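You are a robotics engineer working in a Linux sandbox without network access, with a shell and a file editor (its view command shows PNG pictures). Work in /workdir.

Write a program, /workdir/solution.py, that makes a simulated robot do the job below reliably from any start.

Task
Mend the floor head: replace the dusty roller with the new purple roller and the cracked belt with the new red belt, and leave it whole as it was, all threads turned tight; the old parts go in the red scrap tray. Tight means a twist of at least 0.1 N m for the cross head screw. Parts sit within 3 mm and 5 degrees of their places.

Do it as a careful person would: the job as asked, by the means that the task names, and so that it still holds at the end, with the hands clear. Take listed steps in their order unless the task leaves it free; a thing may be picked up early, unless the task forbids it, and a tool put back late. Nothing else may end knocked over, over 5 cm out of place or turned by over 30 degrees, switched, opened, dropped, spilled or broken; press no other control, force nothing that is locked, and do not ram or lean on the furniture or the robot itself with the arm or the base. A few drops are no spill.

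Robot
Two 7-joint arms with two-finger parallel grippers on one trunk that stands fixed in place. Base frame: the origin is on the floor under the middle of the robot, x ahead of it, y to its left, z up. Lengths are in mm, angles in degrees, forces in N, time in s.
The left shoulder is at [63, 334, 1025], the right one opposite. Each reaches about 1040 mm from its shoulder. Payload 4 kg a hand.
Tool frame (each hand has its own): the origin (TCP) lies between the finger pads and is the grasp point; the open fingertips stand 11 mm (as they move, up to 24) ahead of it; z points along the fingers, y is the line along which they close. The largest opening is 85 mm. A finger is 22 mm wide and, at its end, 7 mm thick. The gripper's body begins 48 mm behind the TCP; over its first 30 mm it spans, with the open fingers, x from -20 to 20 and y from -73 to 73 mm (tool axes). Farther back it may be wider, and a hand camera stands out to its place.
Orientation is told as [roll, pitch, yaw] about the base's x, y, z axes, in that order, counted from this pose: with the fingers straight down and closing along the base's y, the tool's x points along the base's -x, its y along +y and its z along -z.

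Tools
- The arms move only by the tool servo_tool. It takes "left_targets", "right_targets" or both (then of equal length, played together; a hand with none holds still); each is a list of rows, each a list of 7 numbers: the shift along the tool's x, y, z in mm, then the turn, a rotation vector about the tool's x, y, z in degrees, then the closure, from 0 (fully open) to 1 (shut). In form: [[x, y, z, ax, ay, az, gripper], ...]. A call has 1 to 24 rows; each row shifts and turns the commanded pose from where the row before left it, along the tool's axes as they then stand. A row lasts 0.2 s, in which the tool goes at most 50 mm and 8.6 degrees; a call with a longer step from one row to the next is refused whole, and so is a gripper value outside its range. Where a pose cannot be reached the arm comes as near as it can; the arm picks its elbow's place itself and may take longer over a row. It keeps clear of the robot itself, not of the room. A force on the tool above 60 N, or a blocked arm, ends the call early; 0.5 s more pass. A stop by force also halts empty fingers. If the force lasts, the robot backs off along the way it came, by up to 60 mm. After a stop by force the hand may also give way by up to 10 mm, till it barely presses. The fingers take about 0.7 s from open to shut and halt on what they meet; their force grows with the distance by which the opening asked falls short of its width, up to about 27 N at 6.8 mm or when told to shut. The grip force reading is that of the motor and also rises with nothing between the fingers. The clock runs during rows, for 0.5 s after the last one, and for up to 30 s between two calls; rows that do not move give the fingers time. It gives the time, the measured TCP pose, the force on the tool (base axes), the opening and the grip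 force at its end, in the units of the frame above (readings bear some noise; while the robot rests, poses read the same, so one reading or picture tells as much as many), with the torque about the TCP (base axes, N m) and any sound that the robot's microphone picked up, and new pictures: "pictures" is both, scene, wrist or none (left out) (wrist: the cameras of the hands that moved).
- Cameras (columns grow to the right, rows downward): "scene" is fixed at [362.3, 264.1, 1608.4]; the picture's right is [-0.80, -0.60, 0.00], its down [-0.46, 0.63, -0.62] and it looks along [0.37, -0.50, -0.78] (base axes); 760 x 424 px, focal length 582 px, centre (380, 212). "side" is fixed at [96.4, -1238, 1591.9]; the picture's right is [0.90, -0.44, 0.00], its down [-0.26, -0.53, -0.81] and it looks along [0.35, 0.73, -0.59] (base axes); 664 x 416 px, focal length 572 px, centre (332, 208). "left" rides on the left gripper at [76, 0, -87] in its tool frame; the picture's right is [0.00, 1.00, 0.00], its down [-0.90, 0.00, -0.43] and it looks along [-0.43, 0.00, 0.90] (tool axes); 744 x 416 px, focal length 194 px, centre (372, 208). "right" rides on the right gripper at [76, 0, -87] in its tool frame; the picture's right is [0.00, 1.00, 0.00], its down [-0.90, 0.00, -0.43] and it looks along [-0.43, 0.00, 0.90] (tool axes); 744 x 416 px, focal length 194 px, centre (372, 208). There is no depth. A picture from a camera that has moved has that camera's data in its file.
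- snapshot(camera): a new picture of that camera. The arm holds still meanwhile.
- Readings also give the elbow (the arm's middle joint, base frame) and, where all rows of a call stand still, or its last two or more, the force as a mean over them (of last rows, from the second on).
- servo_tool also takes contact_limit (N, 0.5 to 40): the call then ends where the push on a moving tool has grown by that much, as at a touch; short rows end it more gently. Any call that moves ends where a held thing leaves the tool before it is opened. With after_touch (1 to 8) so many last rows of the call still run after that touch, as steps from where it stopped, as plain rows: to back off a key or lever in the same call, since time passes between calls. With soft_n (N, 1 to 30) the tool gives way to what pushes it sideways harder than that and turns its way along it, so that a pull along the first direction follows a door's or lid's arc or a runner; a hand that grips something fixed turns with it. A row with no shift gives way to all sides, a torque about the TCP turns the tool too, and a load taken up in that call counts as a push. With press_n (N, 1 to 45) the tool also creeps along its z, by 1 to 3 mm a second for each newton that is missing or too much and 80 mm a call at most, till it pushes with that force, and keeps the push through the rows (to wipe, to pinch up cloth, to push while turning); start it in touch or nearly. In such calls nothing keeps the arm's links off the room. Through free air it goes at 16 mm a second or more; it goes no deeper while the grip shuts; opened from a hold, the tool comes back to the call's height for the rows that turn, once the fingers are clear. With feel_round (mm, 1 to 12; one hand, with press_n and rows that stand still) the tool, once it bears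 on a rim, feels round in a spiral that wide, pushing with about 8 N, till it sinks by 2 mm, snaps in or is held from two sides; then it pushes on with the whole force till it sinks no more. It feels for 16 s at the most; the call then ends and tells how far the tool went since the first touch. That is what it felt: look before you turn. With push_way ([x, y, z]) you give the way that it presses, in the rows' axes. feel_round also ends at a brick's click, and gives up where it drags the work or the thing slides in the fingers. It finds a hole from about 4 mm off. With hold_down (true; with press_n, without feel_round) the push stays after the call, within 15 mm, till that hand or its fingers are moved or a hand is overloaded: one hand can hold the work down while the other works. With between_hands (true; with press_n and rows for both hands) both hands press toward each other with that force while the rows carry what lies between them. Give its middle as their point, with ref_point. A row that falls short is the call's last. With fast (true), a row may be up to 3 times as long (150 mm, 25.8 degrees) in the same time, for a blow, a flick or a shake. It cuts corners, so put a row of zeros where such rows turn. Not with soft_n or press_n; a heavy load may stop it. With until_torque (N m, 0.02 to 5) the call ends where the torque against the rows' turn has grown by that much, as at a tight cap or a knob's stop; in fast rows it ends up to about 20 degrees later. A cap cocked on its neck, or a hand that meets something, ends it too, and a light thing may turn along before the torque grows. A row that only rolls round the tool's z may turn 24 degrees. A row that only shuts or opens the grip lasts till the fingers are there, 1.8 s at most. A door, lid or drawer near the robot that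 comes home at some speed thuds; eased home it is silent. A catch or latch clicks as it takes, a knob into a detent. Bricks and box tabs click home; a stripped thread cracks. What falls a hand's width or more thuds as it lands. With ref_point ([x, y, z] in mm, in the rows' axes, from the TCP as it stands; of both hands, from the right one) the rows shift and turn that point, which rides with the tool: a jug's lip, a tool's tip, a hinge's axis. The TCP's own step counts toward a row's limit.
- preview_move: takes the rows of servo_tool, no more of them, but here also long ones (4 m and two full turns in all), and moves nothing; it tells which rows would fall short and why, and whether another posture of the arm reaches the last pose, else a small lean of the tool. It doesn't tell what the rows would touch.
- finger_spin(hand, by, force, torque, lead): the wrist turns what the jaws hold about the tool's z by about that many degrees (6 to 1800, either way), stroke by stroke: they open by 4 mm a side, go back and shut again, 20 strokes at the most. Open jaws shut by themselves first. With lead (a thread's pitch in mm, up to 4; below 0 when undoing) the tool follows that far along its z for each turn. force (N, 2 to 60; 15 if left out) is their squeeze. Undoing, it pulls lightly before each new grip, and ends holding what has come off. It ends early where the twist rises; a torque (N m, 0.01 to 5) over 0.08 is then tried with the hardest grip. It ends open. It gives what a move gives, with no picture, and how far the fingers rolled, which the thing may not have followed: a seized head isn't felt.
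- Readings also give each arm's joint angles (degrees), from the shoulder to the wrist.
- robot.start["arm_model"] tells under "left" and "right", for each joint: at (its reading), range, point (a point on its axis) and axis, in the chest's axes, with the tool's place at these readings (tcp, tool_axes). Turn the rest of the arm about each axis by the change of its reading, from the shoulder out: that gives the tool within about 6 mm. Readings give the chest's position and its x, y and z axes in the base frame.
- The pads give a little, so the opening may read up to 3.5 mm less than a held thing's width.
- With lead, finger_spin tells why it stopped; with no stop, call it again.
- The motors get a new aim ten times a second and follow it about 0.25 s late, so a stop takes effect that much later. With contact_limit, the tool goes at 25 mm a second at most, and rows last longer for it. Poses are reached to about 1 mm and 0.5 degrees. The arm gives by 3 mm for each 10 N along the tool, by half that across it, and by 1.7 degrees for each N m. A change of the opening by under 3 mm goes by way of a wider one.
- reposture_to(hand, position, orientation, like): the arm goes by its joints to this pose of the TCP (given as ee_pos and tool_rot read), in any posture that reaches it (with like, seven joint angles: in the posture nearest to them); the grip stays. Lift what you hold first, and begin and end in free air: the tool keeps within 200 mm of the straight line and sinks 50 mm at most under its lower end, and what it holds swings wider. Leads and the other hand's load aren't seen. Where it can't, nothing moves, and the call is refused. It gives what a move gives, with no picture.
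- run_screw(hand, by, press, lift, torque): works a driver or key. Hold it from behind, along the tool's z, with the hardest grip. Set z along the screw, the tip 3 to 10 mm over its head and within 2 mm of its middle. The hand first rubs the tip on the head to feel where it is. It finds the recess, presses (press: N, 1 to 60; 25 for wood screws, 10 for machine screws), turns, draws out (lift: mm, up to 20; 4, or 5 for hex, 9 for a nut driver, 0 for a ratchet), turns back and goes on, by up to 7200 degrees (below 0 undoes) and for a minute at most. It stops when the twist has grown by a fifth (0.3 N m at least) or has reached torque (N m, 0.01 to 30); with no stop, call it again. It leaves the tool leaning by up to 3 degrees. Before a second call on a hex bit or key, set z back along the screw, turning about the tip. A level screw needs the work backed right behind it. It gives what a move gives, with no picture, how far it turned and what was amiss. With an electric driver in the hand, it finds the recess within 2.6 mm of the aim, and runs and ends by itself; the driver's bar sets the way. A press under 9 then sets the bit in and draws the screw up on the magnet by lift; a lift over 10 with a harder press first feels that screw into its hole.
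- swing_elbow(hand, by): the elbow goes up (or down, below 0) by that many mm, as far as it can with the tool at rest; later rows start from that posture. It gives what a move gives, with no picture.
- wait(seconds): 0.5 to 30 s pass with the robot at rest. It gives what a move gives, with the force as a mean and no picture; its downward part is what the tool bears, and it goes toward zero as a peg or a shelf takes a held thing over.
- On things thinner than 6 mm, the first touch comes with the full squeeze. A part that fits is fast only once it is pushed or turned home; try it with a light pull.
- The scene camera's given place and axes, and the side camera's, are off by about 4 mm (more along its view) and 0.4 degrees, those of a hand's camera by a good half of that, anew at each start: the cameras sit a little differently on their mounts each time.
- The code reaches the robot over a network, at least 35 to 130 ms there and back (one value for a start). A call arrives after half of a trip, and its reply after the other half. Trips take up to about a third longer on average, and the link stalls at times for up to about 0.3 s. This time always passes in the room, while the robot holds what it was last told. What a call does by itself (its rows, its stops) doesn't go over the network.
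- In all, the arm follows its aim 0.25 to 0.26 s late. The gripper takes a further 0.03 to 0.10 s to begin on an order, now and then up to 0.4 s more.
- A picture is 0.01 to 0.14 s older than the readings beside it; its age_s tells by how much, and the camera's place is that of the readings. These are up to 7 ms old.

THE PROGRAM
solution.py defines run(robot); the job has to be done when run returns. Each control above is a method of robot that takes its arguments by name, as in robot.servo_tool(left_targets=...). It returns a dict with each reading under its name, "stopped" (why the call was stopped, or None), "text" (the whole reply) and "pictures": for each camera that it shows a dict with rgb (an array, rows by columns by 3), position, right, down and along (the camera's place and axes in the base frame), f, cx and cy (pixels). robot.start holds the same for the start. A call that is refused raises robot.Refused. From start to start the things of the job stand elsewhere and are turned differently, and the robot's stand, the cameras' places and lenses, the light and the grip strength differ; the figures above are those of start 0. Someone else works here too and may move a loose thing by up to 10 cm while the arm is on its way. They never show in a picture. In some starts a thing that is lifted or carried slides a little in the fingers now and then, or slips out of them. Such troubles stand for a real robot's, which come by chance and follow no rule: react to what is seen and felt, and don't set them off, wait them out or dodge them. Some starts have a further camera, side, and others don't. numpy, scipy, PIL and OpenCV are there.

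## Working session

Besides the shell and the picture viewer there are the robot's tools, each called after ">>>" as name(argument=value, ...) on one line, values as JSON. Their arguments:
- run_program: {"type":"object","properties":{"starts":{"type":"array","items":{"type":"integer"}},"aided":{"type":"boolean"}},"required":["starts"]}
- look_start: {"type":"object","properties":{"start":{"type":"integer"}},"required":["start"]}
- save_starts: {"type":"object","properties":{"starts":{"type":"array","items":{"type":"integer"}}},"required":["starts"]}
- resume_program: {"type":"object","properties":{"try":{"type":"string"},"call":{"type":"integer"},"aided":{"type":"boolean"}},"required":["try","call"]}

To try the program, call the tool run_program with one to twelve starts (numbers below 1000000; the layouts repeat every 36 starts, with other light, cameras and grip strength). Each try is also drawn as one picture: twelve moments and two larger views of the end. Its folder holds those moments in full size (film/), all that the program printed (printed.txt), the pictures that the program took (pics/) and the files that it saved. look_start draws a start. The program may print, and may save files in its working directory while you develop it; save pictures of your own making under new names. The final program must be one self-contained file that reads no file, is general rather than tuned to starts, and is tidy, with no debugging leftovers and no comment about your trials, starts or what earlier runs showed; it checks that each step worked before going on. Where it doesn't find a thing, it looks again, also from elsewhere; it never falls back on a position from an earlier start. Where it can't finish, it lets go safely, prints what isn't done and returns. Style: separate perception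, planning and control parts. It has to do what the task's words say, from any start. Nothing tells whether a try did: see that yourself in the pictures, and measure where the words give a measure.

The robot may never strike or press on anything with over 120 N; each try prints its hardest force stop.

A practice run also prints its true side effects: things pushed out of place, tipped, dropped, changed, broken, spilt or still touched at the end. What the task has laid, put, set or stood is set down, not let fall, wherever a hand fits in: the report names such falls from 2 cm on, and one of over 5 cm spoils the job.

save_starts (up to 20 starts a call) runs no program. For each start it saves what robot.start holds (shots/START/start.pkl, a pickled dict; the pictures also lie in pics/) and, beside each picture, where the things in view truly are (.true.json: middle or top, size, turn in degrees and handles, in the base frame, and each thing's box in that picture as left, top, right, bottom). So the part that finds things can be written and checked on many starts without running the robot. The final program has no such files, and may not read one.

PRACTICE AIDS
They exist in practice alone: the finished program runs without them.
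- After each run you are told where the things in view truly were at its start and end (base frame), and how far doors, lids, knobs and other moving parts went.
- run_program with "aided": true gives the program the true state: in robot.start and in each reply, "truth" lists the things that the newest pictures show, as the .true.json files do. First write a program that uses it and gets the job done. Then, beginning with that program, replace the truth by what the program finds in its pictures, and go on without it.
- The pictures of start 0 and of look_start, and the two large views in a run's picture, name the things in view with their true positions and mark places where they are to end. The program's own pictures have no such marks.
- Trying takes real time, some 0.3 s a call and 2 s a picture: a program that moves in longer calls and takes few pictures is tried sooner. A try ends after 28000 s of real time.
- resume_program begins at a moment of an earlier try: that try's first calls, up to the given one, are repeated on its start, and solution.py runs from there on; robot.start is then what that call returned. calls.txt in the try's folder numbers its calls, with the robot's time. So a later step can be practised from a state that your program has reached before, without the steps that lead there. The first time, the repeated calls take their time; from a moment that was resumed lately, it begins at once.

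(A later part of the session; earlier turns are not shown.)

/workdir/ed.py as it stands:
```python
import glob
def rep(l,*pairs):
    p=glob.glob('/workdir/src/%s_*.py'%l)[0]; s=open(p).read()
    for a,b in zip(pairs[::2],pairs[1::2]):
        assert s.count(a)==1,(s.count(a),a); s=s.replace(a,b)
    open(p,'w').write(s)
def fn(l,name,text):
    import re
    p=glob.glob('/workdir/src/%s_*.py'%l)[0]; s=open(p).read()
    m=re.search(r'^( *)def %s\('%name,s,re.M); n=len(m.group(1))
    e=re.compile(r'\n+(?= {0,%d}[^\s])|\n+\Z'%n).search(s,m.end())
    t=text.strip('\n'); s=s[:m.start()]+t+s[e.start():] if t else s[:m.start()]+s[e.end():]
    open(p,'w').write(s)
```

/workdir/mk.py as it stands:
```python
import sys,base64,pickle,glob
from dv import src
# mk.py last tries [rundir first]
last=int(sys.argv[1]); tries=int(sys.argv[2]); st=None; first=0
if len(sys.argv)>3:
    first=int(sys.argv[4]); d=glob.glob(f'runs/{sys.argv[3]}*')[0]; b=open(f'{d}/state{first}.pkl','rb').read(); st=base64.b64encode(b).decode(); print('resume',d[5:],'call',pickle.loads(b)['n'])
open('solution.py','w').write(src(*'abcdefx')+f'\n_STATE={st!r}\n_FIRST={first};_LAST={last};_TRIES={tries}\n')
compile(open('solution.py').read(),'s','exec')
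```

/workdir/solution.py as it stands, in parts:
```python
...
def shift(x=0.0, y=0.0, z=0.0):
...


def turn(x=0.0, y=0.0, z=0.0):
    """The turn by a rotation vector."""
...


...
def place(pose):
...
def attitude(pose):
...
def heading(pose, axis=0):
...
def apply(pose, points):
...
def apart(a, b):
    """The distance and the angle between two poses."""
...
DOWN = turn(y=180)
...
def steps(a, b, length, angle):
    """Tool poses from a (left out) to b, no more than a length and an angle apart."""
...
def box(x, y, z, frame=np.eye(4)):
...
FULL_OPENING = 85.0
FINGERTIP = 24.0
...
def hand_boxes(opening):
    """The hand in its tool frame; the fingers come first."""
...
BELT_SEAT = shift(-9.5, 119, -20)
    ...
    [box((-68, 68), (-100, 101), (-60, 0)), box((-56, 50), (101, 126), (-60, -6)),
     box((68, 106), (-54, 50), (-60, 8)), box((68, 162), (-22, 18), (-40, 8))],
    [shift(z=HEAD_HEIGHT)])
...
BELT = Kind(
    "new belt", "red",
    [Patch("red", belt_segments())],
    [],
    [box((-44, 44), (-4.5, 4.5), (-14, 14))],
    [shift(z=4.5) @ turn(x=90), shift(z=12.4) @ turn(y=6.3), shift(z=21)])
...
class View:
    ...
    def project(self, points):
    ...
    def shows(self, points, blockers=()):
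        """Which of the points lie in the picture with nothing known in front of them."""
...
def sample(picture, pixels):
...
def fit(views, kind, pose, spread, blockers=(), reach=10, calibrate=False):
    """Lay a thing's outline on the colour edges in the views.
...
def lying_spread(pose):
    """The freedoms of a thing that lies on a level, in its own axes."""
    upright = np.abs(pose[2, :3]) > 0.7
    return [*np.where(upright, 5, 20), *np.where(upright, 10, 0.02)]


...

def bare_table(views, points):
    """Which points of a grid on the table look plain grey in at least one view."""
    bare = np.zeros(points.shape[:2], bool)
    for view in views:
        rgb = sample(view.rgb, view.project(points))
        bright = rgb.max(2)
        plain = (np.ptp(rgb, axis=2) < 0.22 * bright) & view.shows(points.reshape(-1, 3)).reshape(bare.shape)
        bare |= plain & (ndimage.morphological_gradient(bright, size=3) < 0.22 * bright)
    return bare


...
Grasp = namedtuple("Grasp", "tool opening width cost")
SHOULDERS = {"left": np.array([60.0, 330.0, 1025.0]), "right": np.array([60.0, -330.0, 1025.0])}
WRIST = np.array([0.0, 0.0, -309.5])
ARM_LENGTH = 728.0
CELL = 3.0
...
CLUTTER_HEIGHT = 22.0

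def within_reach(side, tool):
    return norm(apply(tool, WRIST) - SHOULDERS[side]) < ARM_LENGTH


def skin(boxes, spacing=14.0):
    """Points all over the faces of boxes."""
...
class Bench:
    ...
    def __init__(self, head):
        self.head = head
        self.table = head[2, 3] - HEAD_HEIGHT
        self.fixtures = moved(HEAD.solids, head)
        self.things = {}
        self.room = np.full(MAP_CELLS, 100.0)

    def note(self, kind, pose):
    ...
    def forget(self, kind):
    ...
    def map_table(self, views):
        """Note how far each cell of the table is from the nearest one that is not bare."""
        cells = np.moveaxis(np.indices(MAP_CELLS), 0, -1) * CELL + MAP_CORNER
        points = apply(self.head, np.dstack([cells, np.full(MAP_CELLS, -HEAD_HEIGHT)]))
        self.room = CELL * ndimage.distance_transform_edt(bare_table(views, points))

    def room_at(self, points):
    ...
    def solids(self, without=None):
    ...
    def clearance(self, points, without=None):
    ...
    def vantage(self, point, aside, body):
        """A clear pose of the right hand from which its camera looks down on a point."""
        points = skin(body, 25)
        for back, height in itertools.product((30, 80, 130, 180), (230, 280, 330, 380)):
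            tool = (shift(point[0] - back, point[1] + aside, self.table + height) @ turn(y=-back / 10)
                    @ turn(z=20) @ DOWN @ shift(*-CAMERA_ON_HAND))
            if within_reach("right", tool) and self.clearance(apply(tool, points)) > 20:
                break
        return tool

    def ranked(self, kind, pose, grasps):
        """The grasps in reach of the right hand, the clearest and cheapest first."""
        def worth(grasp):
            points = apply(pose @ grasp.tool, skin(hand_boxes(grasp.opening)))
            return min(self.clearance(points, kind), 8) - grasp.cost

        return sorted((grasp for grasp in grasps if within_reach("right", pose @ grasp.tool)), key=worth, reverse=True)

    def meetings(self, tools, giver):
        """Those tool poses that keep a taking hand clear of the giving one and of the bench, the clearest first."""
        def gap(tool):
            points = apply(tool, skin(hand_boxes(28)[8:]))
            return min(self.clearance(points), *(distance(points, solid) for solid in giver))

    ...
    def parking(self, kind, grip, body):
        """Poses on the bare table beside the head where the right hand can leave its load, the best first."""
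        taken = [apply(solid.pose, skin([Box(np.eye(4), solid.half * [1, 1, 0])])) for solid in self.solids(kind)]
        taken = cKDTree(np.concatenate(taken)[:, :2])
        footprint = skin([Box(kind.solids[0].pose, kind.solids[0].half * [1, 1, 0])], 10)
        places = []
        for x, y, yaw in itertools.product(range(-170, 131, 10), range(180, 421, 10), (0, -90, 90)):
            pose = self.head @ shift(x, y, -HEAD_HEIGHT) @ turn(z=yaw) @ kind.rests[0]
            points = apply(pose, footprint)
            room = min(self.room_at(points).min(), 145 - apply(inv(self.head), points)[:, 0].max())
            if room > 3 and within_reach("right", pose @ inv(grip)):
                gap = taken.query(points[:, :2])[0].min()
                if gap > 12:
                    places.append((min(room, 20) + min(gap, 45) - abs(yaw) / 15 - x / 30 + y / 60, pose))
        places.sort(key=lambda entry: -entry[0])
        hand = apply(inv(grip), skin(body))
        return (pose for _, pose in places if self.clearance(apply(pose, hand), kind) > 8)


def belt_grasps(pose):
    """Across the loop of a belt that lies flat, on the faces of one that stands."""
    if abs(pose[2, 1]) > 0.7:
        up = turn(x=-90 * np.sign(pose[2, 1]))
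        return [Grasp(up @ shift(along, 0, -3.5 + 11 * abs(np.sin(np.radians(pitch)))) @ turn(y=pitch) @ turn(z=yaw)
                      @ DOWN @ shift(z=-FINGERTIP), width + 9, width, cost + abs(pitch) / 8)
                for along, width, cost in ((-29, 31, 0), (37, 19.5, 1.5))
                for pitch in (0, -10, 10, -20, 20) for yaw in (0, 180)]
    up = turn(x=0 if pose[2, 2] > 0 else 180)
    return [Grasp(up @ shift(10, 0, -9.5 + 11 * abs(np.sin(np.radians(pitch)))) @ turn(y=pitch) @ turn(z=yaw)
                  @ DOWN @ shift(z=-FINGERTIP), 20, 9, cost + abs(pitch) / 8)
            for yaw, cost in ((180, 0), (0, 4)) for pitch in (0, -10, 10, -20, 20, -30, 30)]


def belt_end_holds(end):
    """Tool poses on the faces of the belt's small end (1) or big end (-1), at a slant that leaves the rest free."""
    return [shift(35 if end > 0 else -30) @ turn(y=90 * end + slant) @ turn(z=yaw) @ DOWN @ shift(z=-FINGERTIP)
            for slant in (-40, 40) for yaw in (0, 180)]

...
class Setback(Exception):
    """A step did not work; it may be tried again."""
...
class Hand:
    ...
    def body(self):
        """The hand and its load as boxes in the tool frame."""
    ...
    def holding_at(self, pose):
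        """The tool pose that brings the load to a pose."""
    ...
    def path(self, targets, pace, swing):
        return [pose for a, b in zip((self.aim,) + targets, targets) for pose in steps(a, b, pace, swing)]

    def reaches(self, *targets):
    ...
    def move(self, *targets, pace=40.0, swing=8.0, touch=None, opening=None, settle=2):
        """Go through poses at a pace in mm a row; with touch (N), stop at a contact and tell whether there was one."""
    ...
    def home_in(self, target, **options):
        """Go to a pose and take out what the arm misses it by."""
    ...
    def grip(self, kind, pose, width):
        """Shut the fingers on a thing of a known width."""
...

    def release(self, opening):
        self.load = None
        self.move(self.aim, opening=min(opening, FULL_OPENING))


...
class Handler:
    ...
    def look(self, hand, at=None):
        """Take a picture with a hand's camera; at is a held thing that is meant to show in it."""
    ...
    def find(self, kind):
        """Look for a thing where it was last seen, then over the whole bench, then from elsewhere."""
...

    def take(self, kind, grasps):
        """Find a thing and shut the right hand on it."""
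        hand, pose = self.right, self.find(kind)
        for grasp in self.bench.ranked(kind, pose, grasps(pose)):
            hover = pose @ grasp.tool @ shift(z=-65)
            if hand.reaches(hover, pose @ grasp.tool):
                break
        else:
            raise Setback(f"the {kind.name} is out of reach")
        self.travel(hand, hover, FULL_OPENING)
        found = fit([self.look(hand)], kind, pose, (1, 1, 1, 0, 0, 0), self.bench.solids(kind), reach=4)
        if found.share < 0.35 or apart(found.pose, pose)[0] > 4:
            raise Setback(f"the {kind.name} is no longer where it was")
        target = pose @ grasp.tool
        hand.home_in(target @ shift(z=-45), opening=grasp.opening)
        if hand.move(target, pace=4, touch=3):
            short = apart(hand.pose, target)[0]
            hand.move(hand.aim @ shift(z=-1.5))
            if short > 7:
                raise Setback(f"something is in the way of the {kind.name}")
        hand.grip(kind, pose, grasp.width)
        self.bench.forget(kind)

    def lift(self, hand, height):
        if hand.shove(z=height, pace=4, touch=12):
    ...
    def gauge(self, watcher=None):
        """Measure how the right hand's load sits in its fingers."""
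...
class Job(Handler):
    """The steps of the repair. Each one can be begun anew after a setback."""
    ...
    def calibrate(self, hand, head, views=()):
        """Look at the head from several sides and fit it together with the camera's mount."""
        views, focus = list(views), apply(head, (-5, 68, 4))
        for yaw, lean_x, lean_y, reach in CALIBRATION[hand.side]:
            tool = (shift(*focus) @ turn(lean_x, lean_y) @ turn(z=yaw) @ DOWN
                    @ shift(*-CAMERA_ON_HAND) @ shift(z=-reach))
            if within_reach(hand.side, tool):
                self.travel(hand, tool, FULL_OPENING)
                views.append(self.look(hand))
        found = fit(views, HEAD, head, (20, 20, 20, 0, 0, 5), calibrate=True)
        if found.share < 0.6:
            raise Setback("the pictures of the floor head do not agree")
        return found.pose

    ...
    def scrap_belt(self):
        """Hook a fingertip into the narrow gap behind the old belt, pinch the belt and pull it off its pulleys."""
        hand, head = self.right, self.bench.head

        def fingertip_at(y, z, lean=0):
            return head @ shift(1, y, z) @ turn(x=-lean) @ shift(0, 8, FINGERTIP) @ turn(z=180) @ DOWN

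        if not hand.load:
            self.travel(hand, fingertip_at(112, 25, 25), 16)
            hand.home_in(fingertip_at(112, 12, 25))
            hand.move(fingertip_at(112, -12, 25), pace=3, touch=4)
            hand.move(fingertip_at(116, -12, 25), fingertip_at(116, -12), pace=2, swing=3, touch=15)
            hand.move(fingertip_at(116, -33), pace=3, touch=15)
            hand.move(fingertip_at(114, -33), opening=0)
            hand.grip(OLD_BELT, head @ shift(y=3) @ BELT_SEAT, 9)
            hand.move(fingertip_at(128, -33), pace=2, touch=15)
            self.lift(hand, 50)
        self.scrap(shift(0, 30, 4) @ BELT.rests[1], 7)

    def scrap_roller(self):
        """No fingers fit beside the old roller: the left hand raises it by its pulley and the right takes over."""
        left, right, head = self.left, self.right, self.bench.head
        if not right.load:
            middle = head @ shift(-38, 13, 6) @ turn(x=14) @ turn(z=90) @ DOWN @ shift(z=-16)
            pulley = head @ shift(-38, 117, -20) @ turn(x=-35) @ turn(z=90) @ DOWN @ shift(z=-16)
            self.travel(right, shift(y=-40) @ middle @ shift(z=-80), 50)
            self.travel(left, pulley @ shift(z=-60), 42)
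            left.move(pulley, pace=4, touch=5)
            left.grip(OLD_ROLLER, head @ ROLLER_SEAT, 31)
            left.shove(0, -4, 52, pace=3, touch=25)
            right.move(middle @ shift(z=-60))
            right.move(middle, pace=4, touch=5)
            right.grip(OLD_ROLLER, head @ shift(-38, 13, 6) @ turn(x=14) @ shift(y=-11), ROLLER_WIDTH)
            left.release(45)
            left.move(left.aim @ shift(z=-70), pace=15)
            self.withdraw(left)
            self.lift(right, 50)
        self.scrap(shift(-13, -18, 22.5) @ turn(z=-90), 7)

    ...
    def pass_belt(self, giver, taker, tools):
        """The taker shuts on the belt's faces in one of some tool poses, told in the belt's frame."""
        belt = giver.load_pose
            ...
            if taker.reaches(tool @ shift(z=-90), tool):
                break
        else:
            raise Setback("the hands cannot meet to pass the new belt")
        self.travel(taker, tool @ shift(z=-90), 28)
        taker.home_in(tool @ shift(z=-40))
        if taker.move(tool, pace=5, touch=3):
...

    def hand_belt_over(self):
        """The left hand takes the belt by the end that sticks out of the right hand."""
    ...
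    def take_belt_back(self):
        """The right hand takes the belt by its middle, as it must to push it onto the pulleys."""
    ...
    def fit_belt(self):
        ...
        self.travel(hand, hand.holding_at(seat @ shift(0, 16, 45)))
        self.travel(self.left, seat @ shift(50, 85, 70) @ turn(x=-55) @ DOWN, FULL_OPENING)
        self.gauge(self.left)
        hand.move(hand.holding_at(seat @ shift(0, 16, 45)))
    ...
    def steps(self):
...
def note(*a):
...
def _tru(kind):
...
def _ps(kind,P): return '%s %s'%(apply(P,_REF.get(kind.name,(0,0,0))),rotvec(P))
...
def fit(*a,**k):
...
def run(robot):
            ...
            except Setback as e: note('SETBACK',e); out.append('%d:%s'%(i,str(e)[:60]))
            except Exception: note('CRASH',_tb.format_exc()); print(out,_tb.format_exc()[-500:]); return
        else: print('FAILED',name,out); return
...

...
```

View /workdir/pics/m.png

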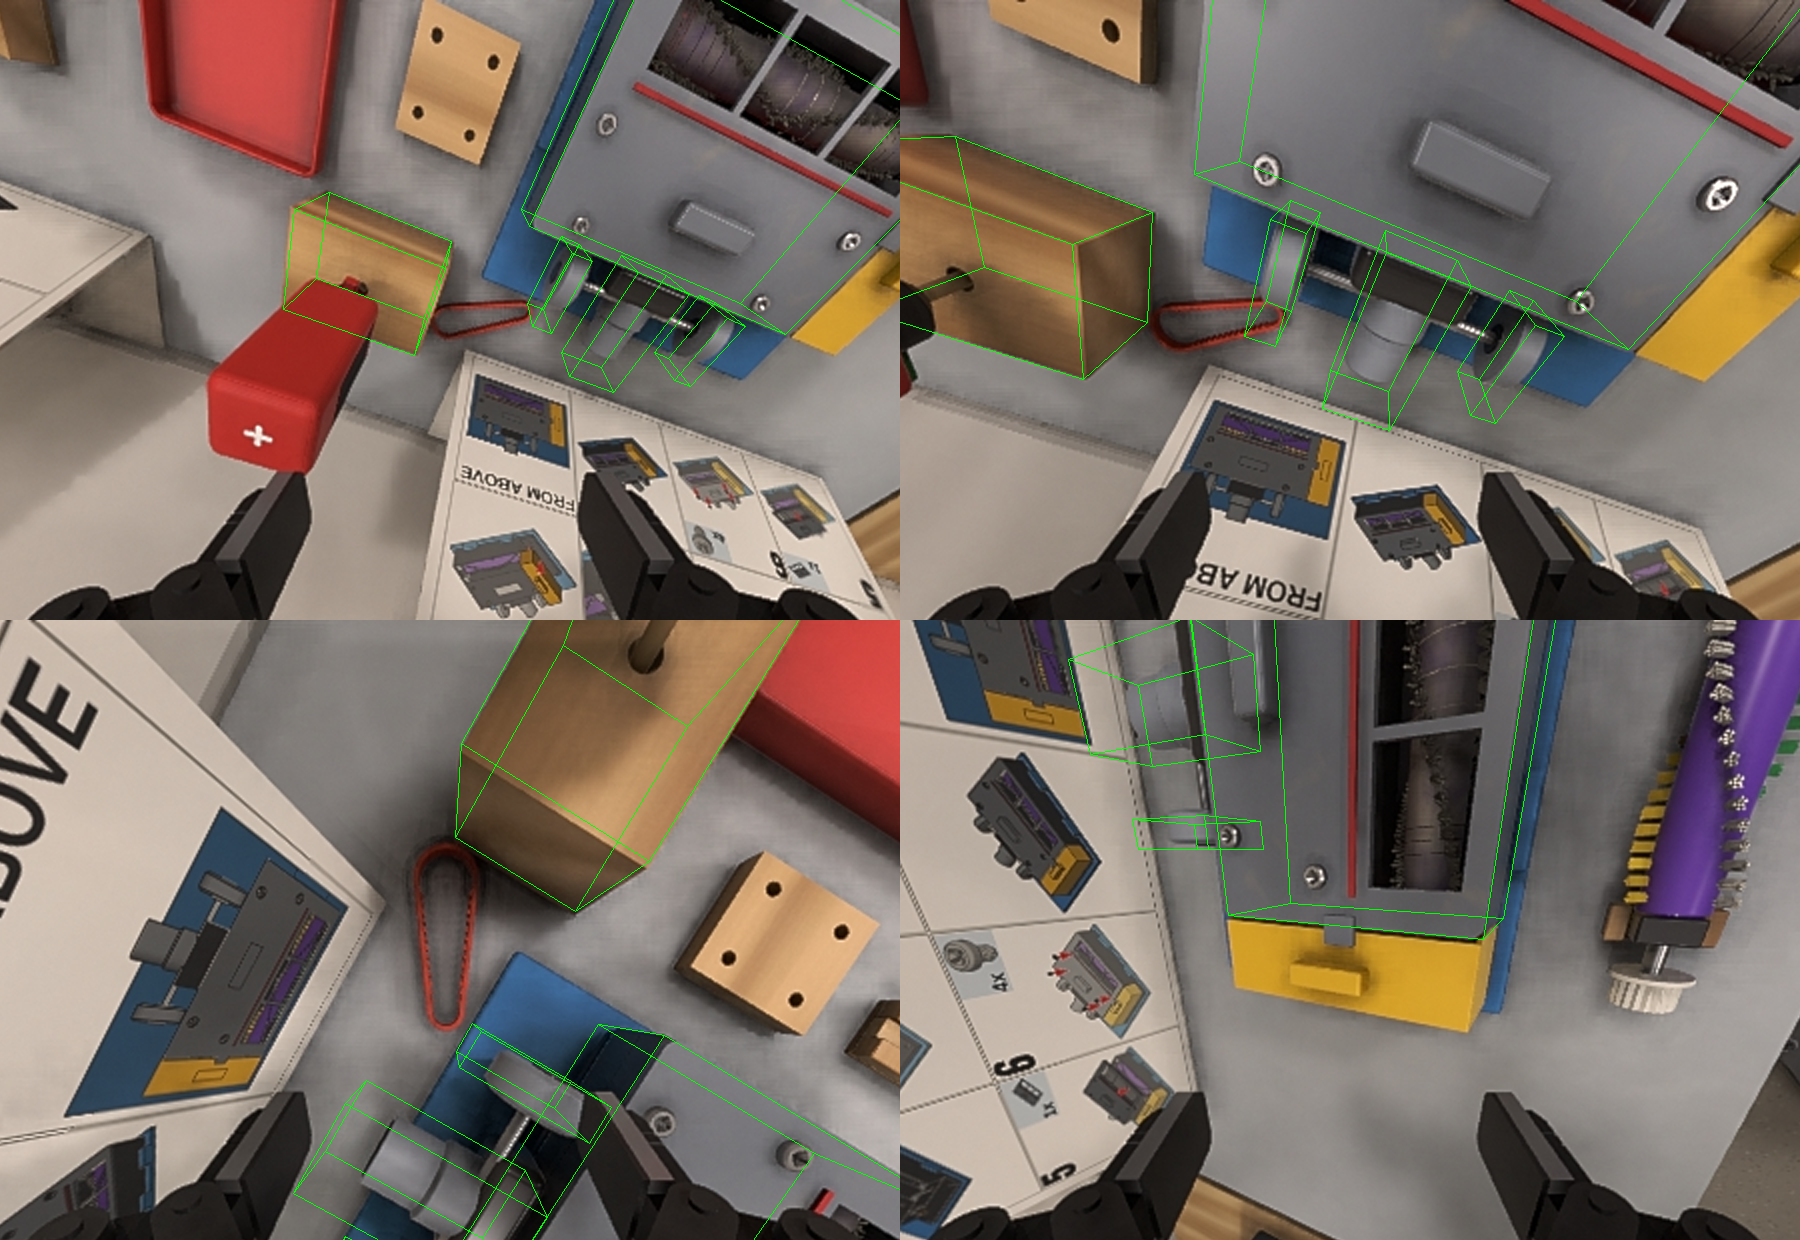

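```bash
cd /workdir && python - <<'EOF'
from ed import *
rep('b','''     box((68, 106), (-54, 50), (-60, 8)), box((68, 162), (-22, 18), (-40, 8))],''','''     box((70, 122), (-69, -55), (-50, 4)), box((70, 122), (55, 69), (-50, 4)), box((68, 102), (-55, 55), (-40, -5)),
     box((68, 142), (-22, 22), (-45, 0))],''')
fn('c','bare_table','''
def bare_table(views, points, blockers):
    """Which points on the table are free of wood, mats and the like in at least one view."""
    bare = np.zeros(points.shape[:2], bool)
    for view in views:
        rgb = sample(view.rgb, view.project(points))
        tint = np.ptp(rgb, axis=2)
        plain = (tint < 0.25 * rgb.max(2)) | (rgb[..., 1] - rgb.min(2) < 0.25 * tint)
        bare |= plain & view.shows(points.reshape(-1, 3), blockers).reshape(bare.shape)
    return ndimage.binary_opening(bare)
''')
rep('c','np.where(upright, 5, 20)','np.where(upright, 5, 20)')
rep('d','''        self.room = CELL * ndimage.distance_transform_edt(bare_table(views, points))
''','''        bare = bare_table(views, points, self.fixtures)
        self.room = CELL * (ndimage.distance_transform_edt(bare) - ndimage.distance_transform_edt(~bare))
''','''        self.things = {}
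''','''        self.things = {}
        self.failed_grasps = []
''')
fn('d','within_reach','''
def overreach(side, tool):
    return max(norm(apply(tool, WRIST) - SHOULDERS[side]) - ARM_LENGTH, 0.0)
''')
fn('d','route','''
    def route(self, side, start, goal, body):
        """Poses that lead up, across and down to a goal, no higher than the things on the way call for."""
        points, routes = skin(body, 25), []
        for height, detour in itertools.product(range(60, 340, 20), (False, True)):
            stops = [shift(z=max(self.table + height - end[2, 3], 0)) @ end for end in (start, goal)]
            if detour:
                _, y, z = (place(stops[0]) + place(stops[1])) / 2
                stops[1:1] = [shift(self.head[0, 3] - 70, y, z) @ attitude(end) for end in stops]
            tools = stops[:1] + [tool for a, b in zip(stops, stops[1:]) for tool in steps(a, b, 20, 10)]
            swept = np.concatenate([apply(tool, points) for tool in tools])
            gap = min(self.clearance(swept), swept[:, 2].min() - self.table - CLUTTER_HEIGHT, 12)
            gap -= 3 * max(overreach(side, tool) for tool in tools)
            routes.append((gap + 3 * min(gap - 5, 0) - height / 40 - detour / 4, stops + [goal]))
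            if gap >= 12:
                break
        return max(routes, key=lambda route: route[0])[1]
''')
fn('d','ranked','''
    def ranked(self, kind, pose, grasps):
        """The grasps in reach of the right hand, the clearest and cheapest first."""
        def worth(grasp):
            tool, hand = pose @ grasp.tool, skin(hand_boxes(grasp.opening))
            points = np.concatenate([apply(tool @ shift(z=-back), hand) for back in (0, 30, 60)])
            gap = self.clearance(points, kind)
            room = self.room_at(points[points[:, 2] < self.table + CLUTTER_HEIGHT]).min(initial=4)
            failures = sum(max(apart(tool, failed)) < 8 for failed in self.failed_grasps)
            return min(gap, 8) / 2 + 2 * min(gap - 2, 0) + max(room, -4) - grasp.cost - 3 * failures

        return sorted((grasp for grasp in grasps if not overreach("right", pose @ grasp.tool)), key=worth, reverse=True)
''')
fn('d','belt_grasps','''
def belt_grasps(pose):
    """On the faces of a belt that stands; across the loop of one that lies flat, near its balance point."""
    grasps = []
    for pitch, yaw in itertools.product((0, -10, 10, -20, 20, -30, 30), (180, 0)):
        fingers, slope = turn(y=pitch) @ turn(z=yaw) @ DOWN @ shift(z=-FINGERTIP), np.sin(np.radians(pitch))
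        if abs(pose[2, 1]) < 0.7:
            tool = turn(x=0 if pose[2, 2] > 0 else 180) @ shift(10, 0, 11 * abs(slope) - 9.5) @ fingers
            grasps.append(Grasp(tool, 20, 9, abs(pitch) / 10 + 3 * (yaw == 0)))
            continue
        level = inv(pose) @ shift(*place(pose)) @ turn(z=heading(pose))
        for along in (-34, -22, -8, 0, 8, 18, 28):
            bite = max(along - 11, -28)
            width, bare_edge = 31 - 0.21 * (bite + 28), 11 * abs(slope) - (bite - along) * slope
            tool = level @ shift(along, 0, 11 * abs(slope) - 9) @ fingers
            grasps.append(Grasp(tool, width + 9, width, abs(bite + 3) / 8 + bare_edge / 2 + abs(pitch) / 20))
    return grasps
''')
rep('d','if within_reach("right", tool) and','if not overreach("right", tool) and','if room > 3 and within_reach("right", pose @ inv(grip)):','if room > 3 and not overreach("right", pose @ inv(grip)):')
rep('e','''    def release(self, opening):
        self.load = None
        self.move(self.aim, opening=min(opening, FULL_OPENING))
''','''    def spread(self, opening):
        """Set the opening of empty fingers."""
        if not self.load and abs(self.width - min(opening, FULL_OPENING)) > 1:
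            self.move(self.aim, opening=min(opening, FULL_OPENING), settle=0)

    def release(self, opening):
        self.load = None
        self.spread(opening)
''')
fn('f','travel','''
    def travel(self, hand, goal):
        gently = {"pace": 25, "swing": 6} if hand.load else {}
        hand.move(*self.bench.route(hand.side, hand.aim, goal, hand.body()), **gently)
''')
fn('f','look_at','''
    def look_at(self, pose):
        hand, views = self.right, []
        for aside in sorted((-55, 55), key=lambda aside: abs(pose[1, 3] + aside - hand.aim[1, 3])):
            self.travel(hand, self.bench.vantage(place(pose), aside, hand.body() + hand_boxes(FULL_OPENING)))
            hand.spread(FULL_OPENING)
            views.append(self.look(hand))
        return views
''')
fn('f','take','''
    def take(self, kind, grasps):
        """Find a thing and shut the right hand on it."""
        hand, pose = self.right, self.find(kind)
        for grasp in self.bench.ranked(kind, pose, grasps(pose)):
            target = pose @ grasp.tool
            if hand.reaches(target @ shift(z=-75), target):
                break
        else:
            raise Setback(f"the {kind.name} is out of reach")
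        hand.spread(grasp.opening)
        self.travel(hand, target @ shift(z=-75))
        hand.home_in(hand.aim)
        if fit([self.look(hand)], kind, pose, (1.5, 1.5, 1.5, 0, 0, 0), self.bench.solids(kind), reach=4).share < 0.35:
            raise Setback(f"the {kind.name} is no longer where it was")
        self.bench.failed_grasps.append(target)
        if hand.move(target, pace=5, touch=3):
            short = apart(hand.pose, target)[0]
            hand.move(hand.aim @ shift(z=-1), settle=0)
            if short > 10:
                raise Setback(f"something is in the way of the {kind.name}")
        hand.grip(kind, pose, grasp.width)
        self.bench.forget(kind)
''')
rep('f','''            if within_reach(hand.side, tool):
                self.travel(hand, tool, FULL_OPENING)
''','''            if not overreach(hand.side, tool):
                self.travel(hand, tool)
''','''            self.travel(hand, fingertip_at(112, 25, 25), 16)
''','''            self.travel(hand, fingertip_at(112, 35, 25))
            hand.spread(16)
''','''            self.travel(right, shift(y=-40) @ middle @ shift(z=-80), 50)
            self.travel(left, pulley @ shift(z=-60), 42)
''','''            self.travel(right, shift(y=-40) @ middle @ shift(z=-80))
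            right.spread(50)
            left.spread(42)
            self.travel(left, pulley @ shift(z=-60))
''','''        self.travel(taker, tool @ shift(z=-90), 28)
''','''        taker.spread(28)
        self.travel(taker, tool @ shift(z=-90))
''','''        self.travel(self.left, seat @ shift(50, 85, 70) @ turn(x=-55) @ DOWN, FULL_OPENING)
''','''        self.left.spread(FULL_OPENING)
        self.travel(self.left, seat @ shift(50, 85, 70) @ turn(x=-55) @ DOWN)
''')
rep('e','''        return [pose for a, b in zip((self.aim,) + targets, targets) for pose in steps(a, b, pace, swing)]
''','''        legs = [steps(a, b, pace, swing) for a, b in zip((self.aim,) + targets, targets) if max(apart(a, b)) > 0.01]
        return list(itertools.chain(*legs)) or [targets[-1]]
''')
import re
for l in 'df':
    p=glob.glob('/workdir/src/%s_*.py'%l)[0]; s=open(p).read().replace('failed_grasps','tried_grasps').replace('failures','repeats').replace('apart(tool, failed)) < 8 for failed','apart(tool, tried)) < 8 for tried'); open(p,'w').write(s)
EOF
python mk.py 14 2; cat >> solution.py <<'EOF'
def _t(self):
    if not self.right.load and not self.left.load: self.take(BELT, belt_grasps); self.lift(self.right,40); self.look(self.right); note(_tru(BELT))
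    if self.right.load: self.hand_belt_over(); self.look(self.left); note(_tru(BELT), _ps(BELT,self.left.load_pose))
    self.take_belt_back()
    hand=self.right; seat=self.bench.head@BELT_SEAT
    self.travel(hand, hand.holding_at(seat @ shift(0, 16, 75))); self.left.spread(85)
    self.travel(self.left, seat @ shift(50, 85, 100) @ turn(x=-55) @ DOWN); self.gauge(self.left)
_st=Job.steps
def _steps(self):
    S=_st(self)
    def second():
        if abs(self.bench.pose(BELT)[2,3]-741)>4: _t(self); raise RuntimeError('done')
        S[1][1]()
    return S[:1]+[('b',second)]+S[2:]
Job.steps=_steps
EOF
sed -i 's/print(out,_tb.format_exc()\[-500:\])/print(out,_tb.format_exc()[-100:])/' solution.py
```

```text
(no output)
```

>>> run_program(starts=[9,12,13,10], aided=true)

```text
start 9: the program ran to its end; ended at 295 s after 153 calls; force stops 0; side effects: fh sole is still touched; picture: runs/034_start9/film.png
truly, at the start (base frame, mm): purple roller middle [552.0, -248.0, 743.0], turned -90.0 degrees; red belt middle [842.0, -364.0, 724.0], turned -87.0 degrees; yellow belt cover middle [685.0, -146.0, 767.0], turned -90.0 degrees; grey sole plate middle [685.0, -263.0, 786.0], turned -90.0 degrees; cross head screw middle [693.0, -188.0, 781.0], turned -90.0 degrees; dusty roller middle [647.0, -253.0, 760.0], turned -90.0 degrees; scrap top [658.0, -570.0, 724.0], turned -90.0 degrees; electric cross screwdriver middle [829.0, -460.0, 879.0], turned -90.0 degrees; red scrap tray middle [658.0, -570.0, 732.0], turned -90.0 degrees; yellow bristle strip middle [610.0, -725.0, 785.0], turned -90.0 degrees; green bristle strip middle [660.0, -725.0, 785.0], turned -90.0 degrees; way bar (green end pushed in: it drives in; red: o middle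 [834.0, -460.0, 828.0], slid to -5.0 (shut -5.0, open 5.0); green bristle strip middle [710.0, -725.0, 785.0], turned -90.0 degrees; electric cross screwdriver shaft middle [828.0, -460.0, 775.0], turned to 0.0 degrees (shut 0.0, open 360.0); yellow bristle strip middle [760.0, -725.0, 785.0], turned -90.0 degrees; address label middle [713.0, 250.0, 795.0], turned -90.0 degrees
truly, at the end (base frame, mm): purple roller middle [552.0, -248.0, 743.0], turned -90.0 degrees; red belt middle [850.0, -362.0, 724.0], turned -82.0 degrees; yellow belt cover middle [685.0, -146.0, 767.0], turned -90.0 degrees; grey sole plate middle [685.0, -263.0, 815.0], turned -90.0 degrees; cross head screw middle [694.0, -188.0, 811.0], turned -48.0 degrees; cross head screw middle [694.0, -354.0, 811.0], turned 78.0 degrees; cross head screw middle [742.0, -205.0, 811.0], turned -140.0 degrees; cross head screw middle [742.0, -340.0, 811.0], turned -105.0 degrees; dusty roller middle [647.0, -253.0, 760.0], turned -90.0 degrees; scrap top [658.0, -570.0, 724.0], turned -90.0 degrees; way bar (green end pushed in: it drives in; red: o middle [834.0, -459.0, 828.0], slid to -5.0 (shut -5.0, open 5.0); electric cross screwdriver middle [830.0, -459.0, 879.0], turned -89.0 degrees; electric cross screwdriver shaft middle [828.0, -460.0, 775.0], turned to 12388.1 degrees (shut 0.0, open 360.0); leaflet middle [933.0, -155.0, 868.0], turned -90.0 degrees; red scrap tray middle [658.0, -570.0, 732.0], turned -90.0 degrees; blue mailer right inner wall middle [560.0, 381.0, 721.0], turned to 0.0 degrees (shut 90.0, open 0.0)
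truly, parts that move: way bar (green end pushed in: it drives in; red: o slides from -5 (shut) to 5 (open) mm: -5 at the start, -5 to -5 on the way, -5 at the end; electric cross screwdriver shaft turns from 0 (shut) to 360 (open) degrees: 0 at the start, 0 to 12388.1 on the way, 12388.1 at the end; blue mailer right inner wall turns from 90 (shut) to 0 (open) degrees: 0 at the start, 0 to 0 on the way, 0 at the end; blue mailer right wall top turns from 90 (shut) to 0 (open) degrees: 0 at the start, 0 to 0 on the way, 0 at the end; blue mailer right front ear turns from 90 (shut) to 0 (open) degrees: -0 at the start, -0 to -0 on the way, -0 at the end; blue mailer right outer wall turns from 90 (shut) to 0 (open) degrees: -0 at the start, -0 to -0 on the way, -0 at the end; blue mailer right back ear turns from 90 (shut) to 0 (open) degrees: 0 at the start, 0 to 0 on the way, 0 at the end
['1:the new belt slipped out of the fingers']  cKDTree(np.concatenate(taken)[:, :2])
            ^^^^^^^
NameError: name 'cKDTree' is not defined

start 12: the program ran to its end; ended at 252 s after 129 calls; force stops 0; side effects: fh driver power is still touched; picture: runs/034_start12/film.png
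truly, at the start (base frame, mm): purple roller middle [552.0, -248.0, 743.0], turned -90.0 degrees; red belt middle [629.0, -394.0, 724.0], turned -94.0 degrees; yellow belt cover middle [685.0, -146.0, 767.0], turned -90.0 degrees; grey sole plate middle [685.0, -263.0, 786.0], turned -90.0 degrees; cross head screw middle [693.0, -188.0, 781.0], turned -90.0 degrees; cross head screw middle [741.0, -205.0, 781.0], turned -90.0 degrees; dusty roller middle [647.0, -253.0, 760.0], turned -90.0 degrees; scrap top [658.0, -570.0, 724.0], turned -90.0 degrees; red scrap tray middle [658.0, -570.0, 732.0], turned -90.0 degrees; electric cross screwdriver middle [829.0, -460.0, 879.0], turned -90.0 degrees; yellow bristle strip middle [610.0, -725.0, 785.0], turned -90.0 degrees; green bristle strip middle [660.0, -725.0, 785.0], turned -90.0 degrees; green bristle strip middle [710.0, -725.0, 785.0], turned -90.0 degrees
truly, at the end (base frame, mm): purple roller middle [552.0, -248.0, 743.0], turned -90.0 degrees; red belt middle [633.0, -396.0, 724.0], turned 93.0 degrees; yellow belt cover middle [685.0, -146.0, 767.0], turned -90.0 degrees; grey sole plate middle [685.0, -263.0, 786.0], turned -90.0 degrees; cross head screw middle [693.0, -188.0, 781.0], turned -90.0 degrees; cross head screw middle [693.0, -354.0, 786.0], turned 77.0 degrees; cross head screw middle [741.0, -205.0, 783.0], turned 71.0 degrees; cross head screw middle [741.0, -340.0, 786.0], turned -64.0 degrees; dusty roller middle [647.0, -253.0, 760.0], turned -90.0 degrees; scrap top [658.0, -570.0, 724.0], turned -90.0 degrees; electric cross screwdriver middle [627.0, -147.0, 953.0], turned -90.0 degrees; way bar (green end pushed in: it drives in; red: o middle [628.0, -147.0, 902.0],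 slid to -5.0 (shut -5.0, open 5.0); electric cross screwdriver shaft middle [619.0, -147.0, 849.0], turned to 15068.2 degrees (shut 0.0, open 360.0); leaflet middle [919.0, -139.0, 868.0], turned -90.0 degrees; blue mailer right inner wall middle [560.0, 381.0, 721.0], turned to 0.0 degrees (shut 90.0, open 0.0); blue mailer right wall top middle [560.0, 415.0, 721.0], turned to 0.0 degrees (shut 90.0, open 0.0)
truly, parts that move: blue mailer right inner wall turns from 90 (shut) to 0 (open) degrees: 0 at the start, 0 to 0 on the way, 0 at the end; blue mailer right wall top turns from 90 (shut) to 0 (open) degrees: 0 at the start, 0 to 0 on the way, 0 at the end; blue mailer right front ear turns from 90 (shut) to 0 (open) degrees: -0 at the start, -0 to -0 on the way, -0 at the end; blue mailer right outer wall turns from 90 (shut) to 0 (open) degrees: -0 at the start, -0 to -0 on the way, -0 at the end; way bar (green end pushed in: it drives in; red: o slides from -5 (shut) to 5 (open) mm: -5 at the start, -5 to -5 on the way, -5 at the end; electric cross screwdriver shaft turns from 0 (shut) to 360 (open) degrees: 0 at the start, 0 to 15068.2 on the way, 15068.2 at the end; blue mailer right back ear turns from 90 (shut) to 0 (open) degrees: 0 at the start, 0 to 0 on the way, 0 at the end
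FAILED b ['1:the new belt slipped out of the fingers', "1:the screwdriver's bit is not to be seen"]

start 13: the program ran to its end; ended at 134 s after 62 calls; force stops 0; side effects: none; picture: runs/034_start13/film.png
truly, at the start (base frame, mm): purple roller middle [552.0, -298.0, 743.0], turned -90.0 degrees; red belt middle [753.0, -462.0, 733.0], turned 52.0 degrees; yellow belt cover middle [685.0, -196.0, 767.0], turned -90.0 degrees; grey sole plate middle [685.0, -313.0, 786.0], turned -90.0 degrees; cross head screw middle [693.0, -238.0, 781.0], turned -90.0 degrees; cross head screw middle [741.0, -255.0, 781.0], turned -90.0 degrees; dusty roller middle [647.0, -303.0, 760.0], turned -90.0 degrees; scrap top [658.0, -620.0, 724.0], turned -90.0 degrees; yellow bristle strip middle [610.0, -775.0, 785.0], turned -90.0 degrees
truly, at the end (base frame, mm): purple roller middle [552.0, -298.0, 743.0], turned -90.0 degrees; red belt middle [753.0, -462.0, 733.0], turned 52.0 degrees; yellow belt cover middle [685.0, -196.0, 767.0], turned -90.0 degrees; grey sole plate middle [685.0, -313.0, 786.0], turned -90.0 degrees; cross head screw middle [693.0, -238.0, 781.0], turned -90.0 degrees; cross head screw middle [693.0, -404.0, 781.0], turned -90.0 degrees; cross head screw middle [741.0, -255.0, 781.0], turned -90.0 degrees; cross head screw middle [741.0, -390.0, 781.0], turned -90.0 degrees; dusty roller middle [647.0, -303.0, 760.0], turned -90.0 degrees; scrap top [658.0, -620.0, 724.0], turned -90.0 degrees; electric cross screwdriver shaft middle [828.0, -510.0, 775.0], turned to 0.0 degrees (shut 0.0, open 360.0); way bar (green end pushed in: it drives in; red: o middle [834.0, -510.0, 828.0], slid to -5.0 (shut -5.0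, open 5.0); electric cross screwdriver middle [829.0, -510.0, 879.0], turned -90.0 degrees; red scrap tray middle [658.0, -620.0, 732.0], turned -90.0 degrees; yellow bristle strip middle [760.0, -775.0, 785.0], turned -90.0 degrees; green bristle strip middle [710.0, -775.0, 785.0], turned -90.0 degrees
truly, parts that move: blue mailer right front ear turns from 90 (shut) to 0 (open) degrees: -0 at the start, -0 to -0 on the way, -0 at the end; blue mailer right inner wall turns from 90 (shut) to 0 (open) degrees: 0 at the start, 0 to 0 on the way, 0 at the end; blue mailer right wall top turns from 90 (shut) to 0 (open) degrees: 0 at the start, 0 to 0 on the way, 0 at the end; blue mailer right outer wall turns from 90 (shut) to 0 (open) degrees: -0 at the start, -0 to -0 on the way, -0 at the end; blue mailer right back ear turns from 90 (shut) to 0 (open) degrees: 0 at the start, 0 to 0 on the way, 0 at the end; blue mailer front wall turns from 90 (shut) to 0 (open) degrees: 0 at the start, 0 to 0 on the way, 0 at the end; way bar (green end pushed in: it drives in; red: o slides from -5 (shut) to 5 (open) mm: -5 at the start, -5 to -5 on the way, -5 at the end; electric cross screwdriver shaft turns from 0 (shut) to 360 (open) degrees: 0 at the start, 0 to 0 on the way, 0 at the end
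FAILED b ['1:something is in the way of the new belt', '1:something is in the way of the new belt']

start 10: the program ran to its end; ended at 241 s after 123 calls; force stops 0; side effects: fh sole is still touched; picture: runs/034_start10/film.png
truly, at the start (base frame, mm): purple roller middle [674.0, -68.0, 738.0], turned 6.0 degrees; red belt middle [584.0, -435.0, 741.0], turned -90.0 degrees; yellow belt cover middle [685.0, -146.0, 767.0], turned -90.0 degrees; grey sole plate middle [685.0, -263.0, 786.0], turned -90.0 degrees; dusty roller middle [647.0, -253.0, 760.0], turned -90.0 degrees; scrap top [658.0, -570.0, 724.0], turned -90.0 degrees; electric cross screwdriver middle [829.0, -460.0, 879.0], turned -90.0 degrees; way bar (green end pushed in: it drives in; red: o middle [834.0, -460.0, 828.0], slid to -5.0 (shut -5.0, open 5.0); red scrap tray middle [658.0, -570.0, 732.0], turned -90.0 degrees; address label middle [713.0, 250.0, 795.0], turned -90.0 degrees; electric cross screwdriver shaft middle [828.0, -460.0, 775.0], turned to 0.0 degrees (shut 0.0, open 360.0); yellow bristle strip middle [610.0, -725.0, 785.0], turned -90.0 degrees; green bristle strip middle [660.0, -725.0, 785.0], turned -90.0 degrees; green bristle strip middle [710.0, -725.0, 785.0], turned -90.0 degrees; label feeder middle [761.0, 250.0, 757.0], turned -90.0 degrees
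truly, at the end (base frame, mm): purple roller middle [674.0, -68.0, 738.0], turned 6.0 degrees; red belt middle [584.0, -435.0, 741.0], turned -90.0 degrees; yellow belt cover middle [685.0, -146.0, 767.0], turned -90.0 degrees; grey sole plate middle [686.0, -262.0, 815.0], turned -90.0 degrees; cross head screw middle [694.0, -188.0, 810.0], turned -39.0 degrees; cross head screw middle [693.0, -354.0, 811.0], turned -165.0 degrees; cross head screw middle [742.0, -205.0, 811.0], turned 152.0 degrees; cross head screw middle [741.0, -340.0, 811.0], turned -123.0 degrees; dusty roller middle [647.0, -253.0, 760.0], turned -90.0 degrees; scrap top [658.0, -570.0, 724.0], turned -90.0 degrees; way bar (green end pushed in: it drives in; red: o middle [834.0, -460.0, 828.0], slid to -5.0 (shut -5.0, open 5.0); electric cross screwdriver middle [830.0, -461.0, 879.0], turned -89.0 degrees; electric cross screwdriver shaft middle [828.0, -460.0, 775.0], turned to 10772.9 degrees (shut 0.0, open 360.0); leaflet middle [933.0, -155.0, 868.0], turned -90.0 degrees; red scrap tray middle [658.0, -570.0, 732.0], turned -90.0 degrees; blue mailer right inner wall middle [560.0, 381.0, 721.0], turned to 0.0 degrees (shut 90.0, open 0.0)
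truly, parts that move: way bar (green end pushed in: it drives in; red: o slides from -5 (shut) to 5 (open) mm: -5 at the start, -5 to -5 on the way, -5 at the end; electric cross screwdriver shaft turns from 0 (shut) to 360 (open) degrees: 0 at the start, 0 to 10772.9 on the way, 10772.9 at the end; blue mailer right inner wall turns from 90 (shut) to 0 (open) degrees: 0 at the start, 0 to 0 on the way, 0 at the end; blue mailer right wall top turns from 90 (shut) to 0 (open) degrees: 0 at the start, 0 to 0 on the way, 0 at the end; blue mailer right front ear turns from 90 (shut) to 0 (open) degrees: -0 at the start, -0 to -0 on the way, -0 at the end; blue mailer right outer wall turns from 90 (shut) to 0 (open) degrees: -0 at the start, -0 to -0 on the way, -0 at the end; blue mailer right back ear turns from 90 (shut) to 0 (open) degrees: 0 at the start, 0 to 0 on the way, 0 at the end
[]  cKDTree(np.concatenate(taken)[:, :2])
            ^^^^^^^
NameError: name 'cKDTree' is not defined
```

```bash
cd /workdir; python -m pyflakes --version; for s in 9 12 13; do echo == $s; grep -m1 -B5 SETBACK runs/034_start$s/log.txt | grep -v VIEW| cut -c1-150; done; grep -h preview runs/034_start13/log.txt | head -2; for s in 9 10 12; do grep -E "^(TIP|heights)" runs/034_start$s/log.txt | sed -E 's/\| T  \[[^]]*\]/T/' | tr '\n' ' ' | sed 's/TIP/\n/g'; done
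```

```text
== 9
41 r 18 c 836.6,-356,745.3   -0.4,-20,-60 F -0.7,0.4,1.3 M 0.01,0.04,0.02 w 36.1 stopped in row 17 (right hand): touch
42 r 1  835.9,-355.1,746.8   -0.3,-20.1,-60 F 0.4,-0.1,-0.6 M 0.04,0.03,0.03 w 36.1 
43 r 2  836.3,-355.1,747.5   -0.2,-20.1,-60 F -0.4,0.6,1.6 M -0.02,-0.05,0.01 w 26.0 
44 r 12 c 835.9,-356,759.5   -0.3,-20.1,-60 F -1.7,0.2,0.4 M 0.02,0.03,0 w 0.0 stopped in row 5 (right hand): the held thing left the tool; the comman
SETBACK the new belt slipped out of the fingers
== 12
40 r 18 c 591.3,-390.9,747.4   0,-20,-7.7 F -0.1,-0.7,1.2 M -0.03,0.01,0.02 w 30.5 stopped in row 17 (right hand): touch
41 r 1  591.2,-390.8,748.7   0,-20,-7.7 F 0.3,-0.5,0 M -0.02,-0.01,-0.01 w 30.5 
42 r 2  591.5,-390.5,750   0.1,-20.1,-7.7 F -0.2,1.6,2.4 M 0.04,-0.02,-0.02 w 19.1 
43 r 12 c 590.2,-389.6,761.9   0,-20.1,-7.6 F -0.3,-0.2,0.3 M 0.01,0.01,-0.02 w 0.1 stopped in row 5 (right hand): the held thing left the tool; the c
SETBACK the new belt slipped out of the fingers
== 13
38 r 2  745.2,-455.8,824.5   0.1,-0.1,-38.2 F 0.5,-0.5,0 M 0,0.03,0 w 20.6 
39 r 2  746.7,-455.2,823.7   0,0.4,-37.7 F 0.3,-0.2,-0.5 M -0.03,0.04,0.01 w 20.6 
41 r 17 c 746.4,-456,760.2   -0.1,0.4,-37.7 F -0.1,-0.3,0.8 M 0,0,0.05 w 20.6 stopped in row 15 (right hand): touch
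42 r 1  746.7,-456.1,761   0,0.4,-37.7 F -0.8,-0.8,-0.2 M 0.01,-0.02,-0.03 w 20.6 
SETBACK something is in the way of the new belt

 [ 622.3 -146.6  798.7] [-0.5  0.5  0. ] T [623, -147, 799] [0.01, 0.01, 1] heights [-2.9  0.7  0.7] True 
 [ 619.3 -145.7  801.2] [ 0.5  1.7 -0.2] T [621, -146, 802] [0.02, 0, 1] heights [-0.5 -2. ] False 
 [ 621.3 -144.2  800.5] [0.1 0.3 0.3] T [622, -144, 801] [0.01, 0, 1] heights [-0.3  1.4  1.3] True 
 [ 615.9 -146.9  800.2] [-0.3  2.6 -0. ] T [617, -147, 800] [0.05, 0.01, 1] heights [-3.  1.  1.] True 
 [ 621.3 -146.   800.3] [-0.1  0.6 -0.1] T [621, -146, 801] [0.02, 0.01, 1] heights [-3.4  0.8  0.8] True 
 [ 621.9 -144.4  799.5] [0.2 0.1 0.2] T [622, -145, 800] [0.01, 0, 1] 
 [ 622.1 -146.6  801. ] [ 0.1  0.3 -0.2] T [623, -147, 802] [0.01, 0, 1] 
 [ 624.7 -147.5  799.1] [-0.3 -0.2  0.3] T [624, -148, 800] [0.01, 0.01, 1] 
 [ 619.  -145.6  801.2] [0.7 1.1 0.4] T [621, -146, 802] [0.01, -0.01, 1] heights [-2.7  0.5  0.5] True 
 [ 621.7 -145.8  799.8] [-0.3  0.3  0.1] T [623, -146, 801] [0, 0.01, 1] heights [-3.7  0.6  0.6] True 
 [ 616.4 -145.7  800. ] [0.1 1.3 0.1] T [616, -146, 800] [0.03, 0, 1] heights [-0.7  1.1  1.1] True 
 [ 622.3 -147.1  801.3] [ 0.1  0.4 -0. ] T [623, -148, 802] [0.01, 0, 1] heights [-2.9  1.1  1.1] True 
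 [ 623.2 -144.   799.9] [ 0.3  0.1 -0.1] T [623, -145, 801] [0.01, 0, 1] 
 [ 623.8 -146.3  800.6] [-0.1 -0.4  0. ] T [624, -147, 802] [0, 0.01, 1] 
 [ 622.7 -144.7  801.8] [0.  0.7 0.1] T [623, -145, 802] [0.01, 0, 1] 
 [ 622.8 -146.3  798.1] [0.6 0.3 0.1] T [624, -147, 798] [0, -0.01, 1] heights [-3.3 -3.3] False 
 [ 630.6 -147.   800.3] [-0.2 -3.1 -0.1] T [629, -147, 801] [-0.04, 0, 1] heights [-2.8  1.   1. ] True 
 [ 617.3 -147.7  800.8] [-0.2  1.6  0.1] T [619, -148, 800] [0.02, 0, 1] heights [-0.2 -0.2] False 
 [ 615.1 -146.6  800.9] [-0.3  2.8  0. ] T [616, -147, 800] [0.05, 0.01, 1] heights [-4.5 -4.6] False 
 [ 614.1 -145.   802.4] [ 0.4  4.6 -0.3] T [616, -145, 801] [0.08, 0, 1] heights [-4.4 -4.6] False 
 [ 613.2 -145.6  803.4] [-0.2  4.5 -0.1] T [615, -146, 802] [0.07, 0.01, 1] heights [-2.3  2.   2. ] True 
 [ 617.8 -146.1  801.7] [-0.2  2.4  0.1] T [621, -146, 798] [0.03, 0, 1] heights [ 0.3 -3.1] False 
python3.13: No module named pyflakes
```

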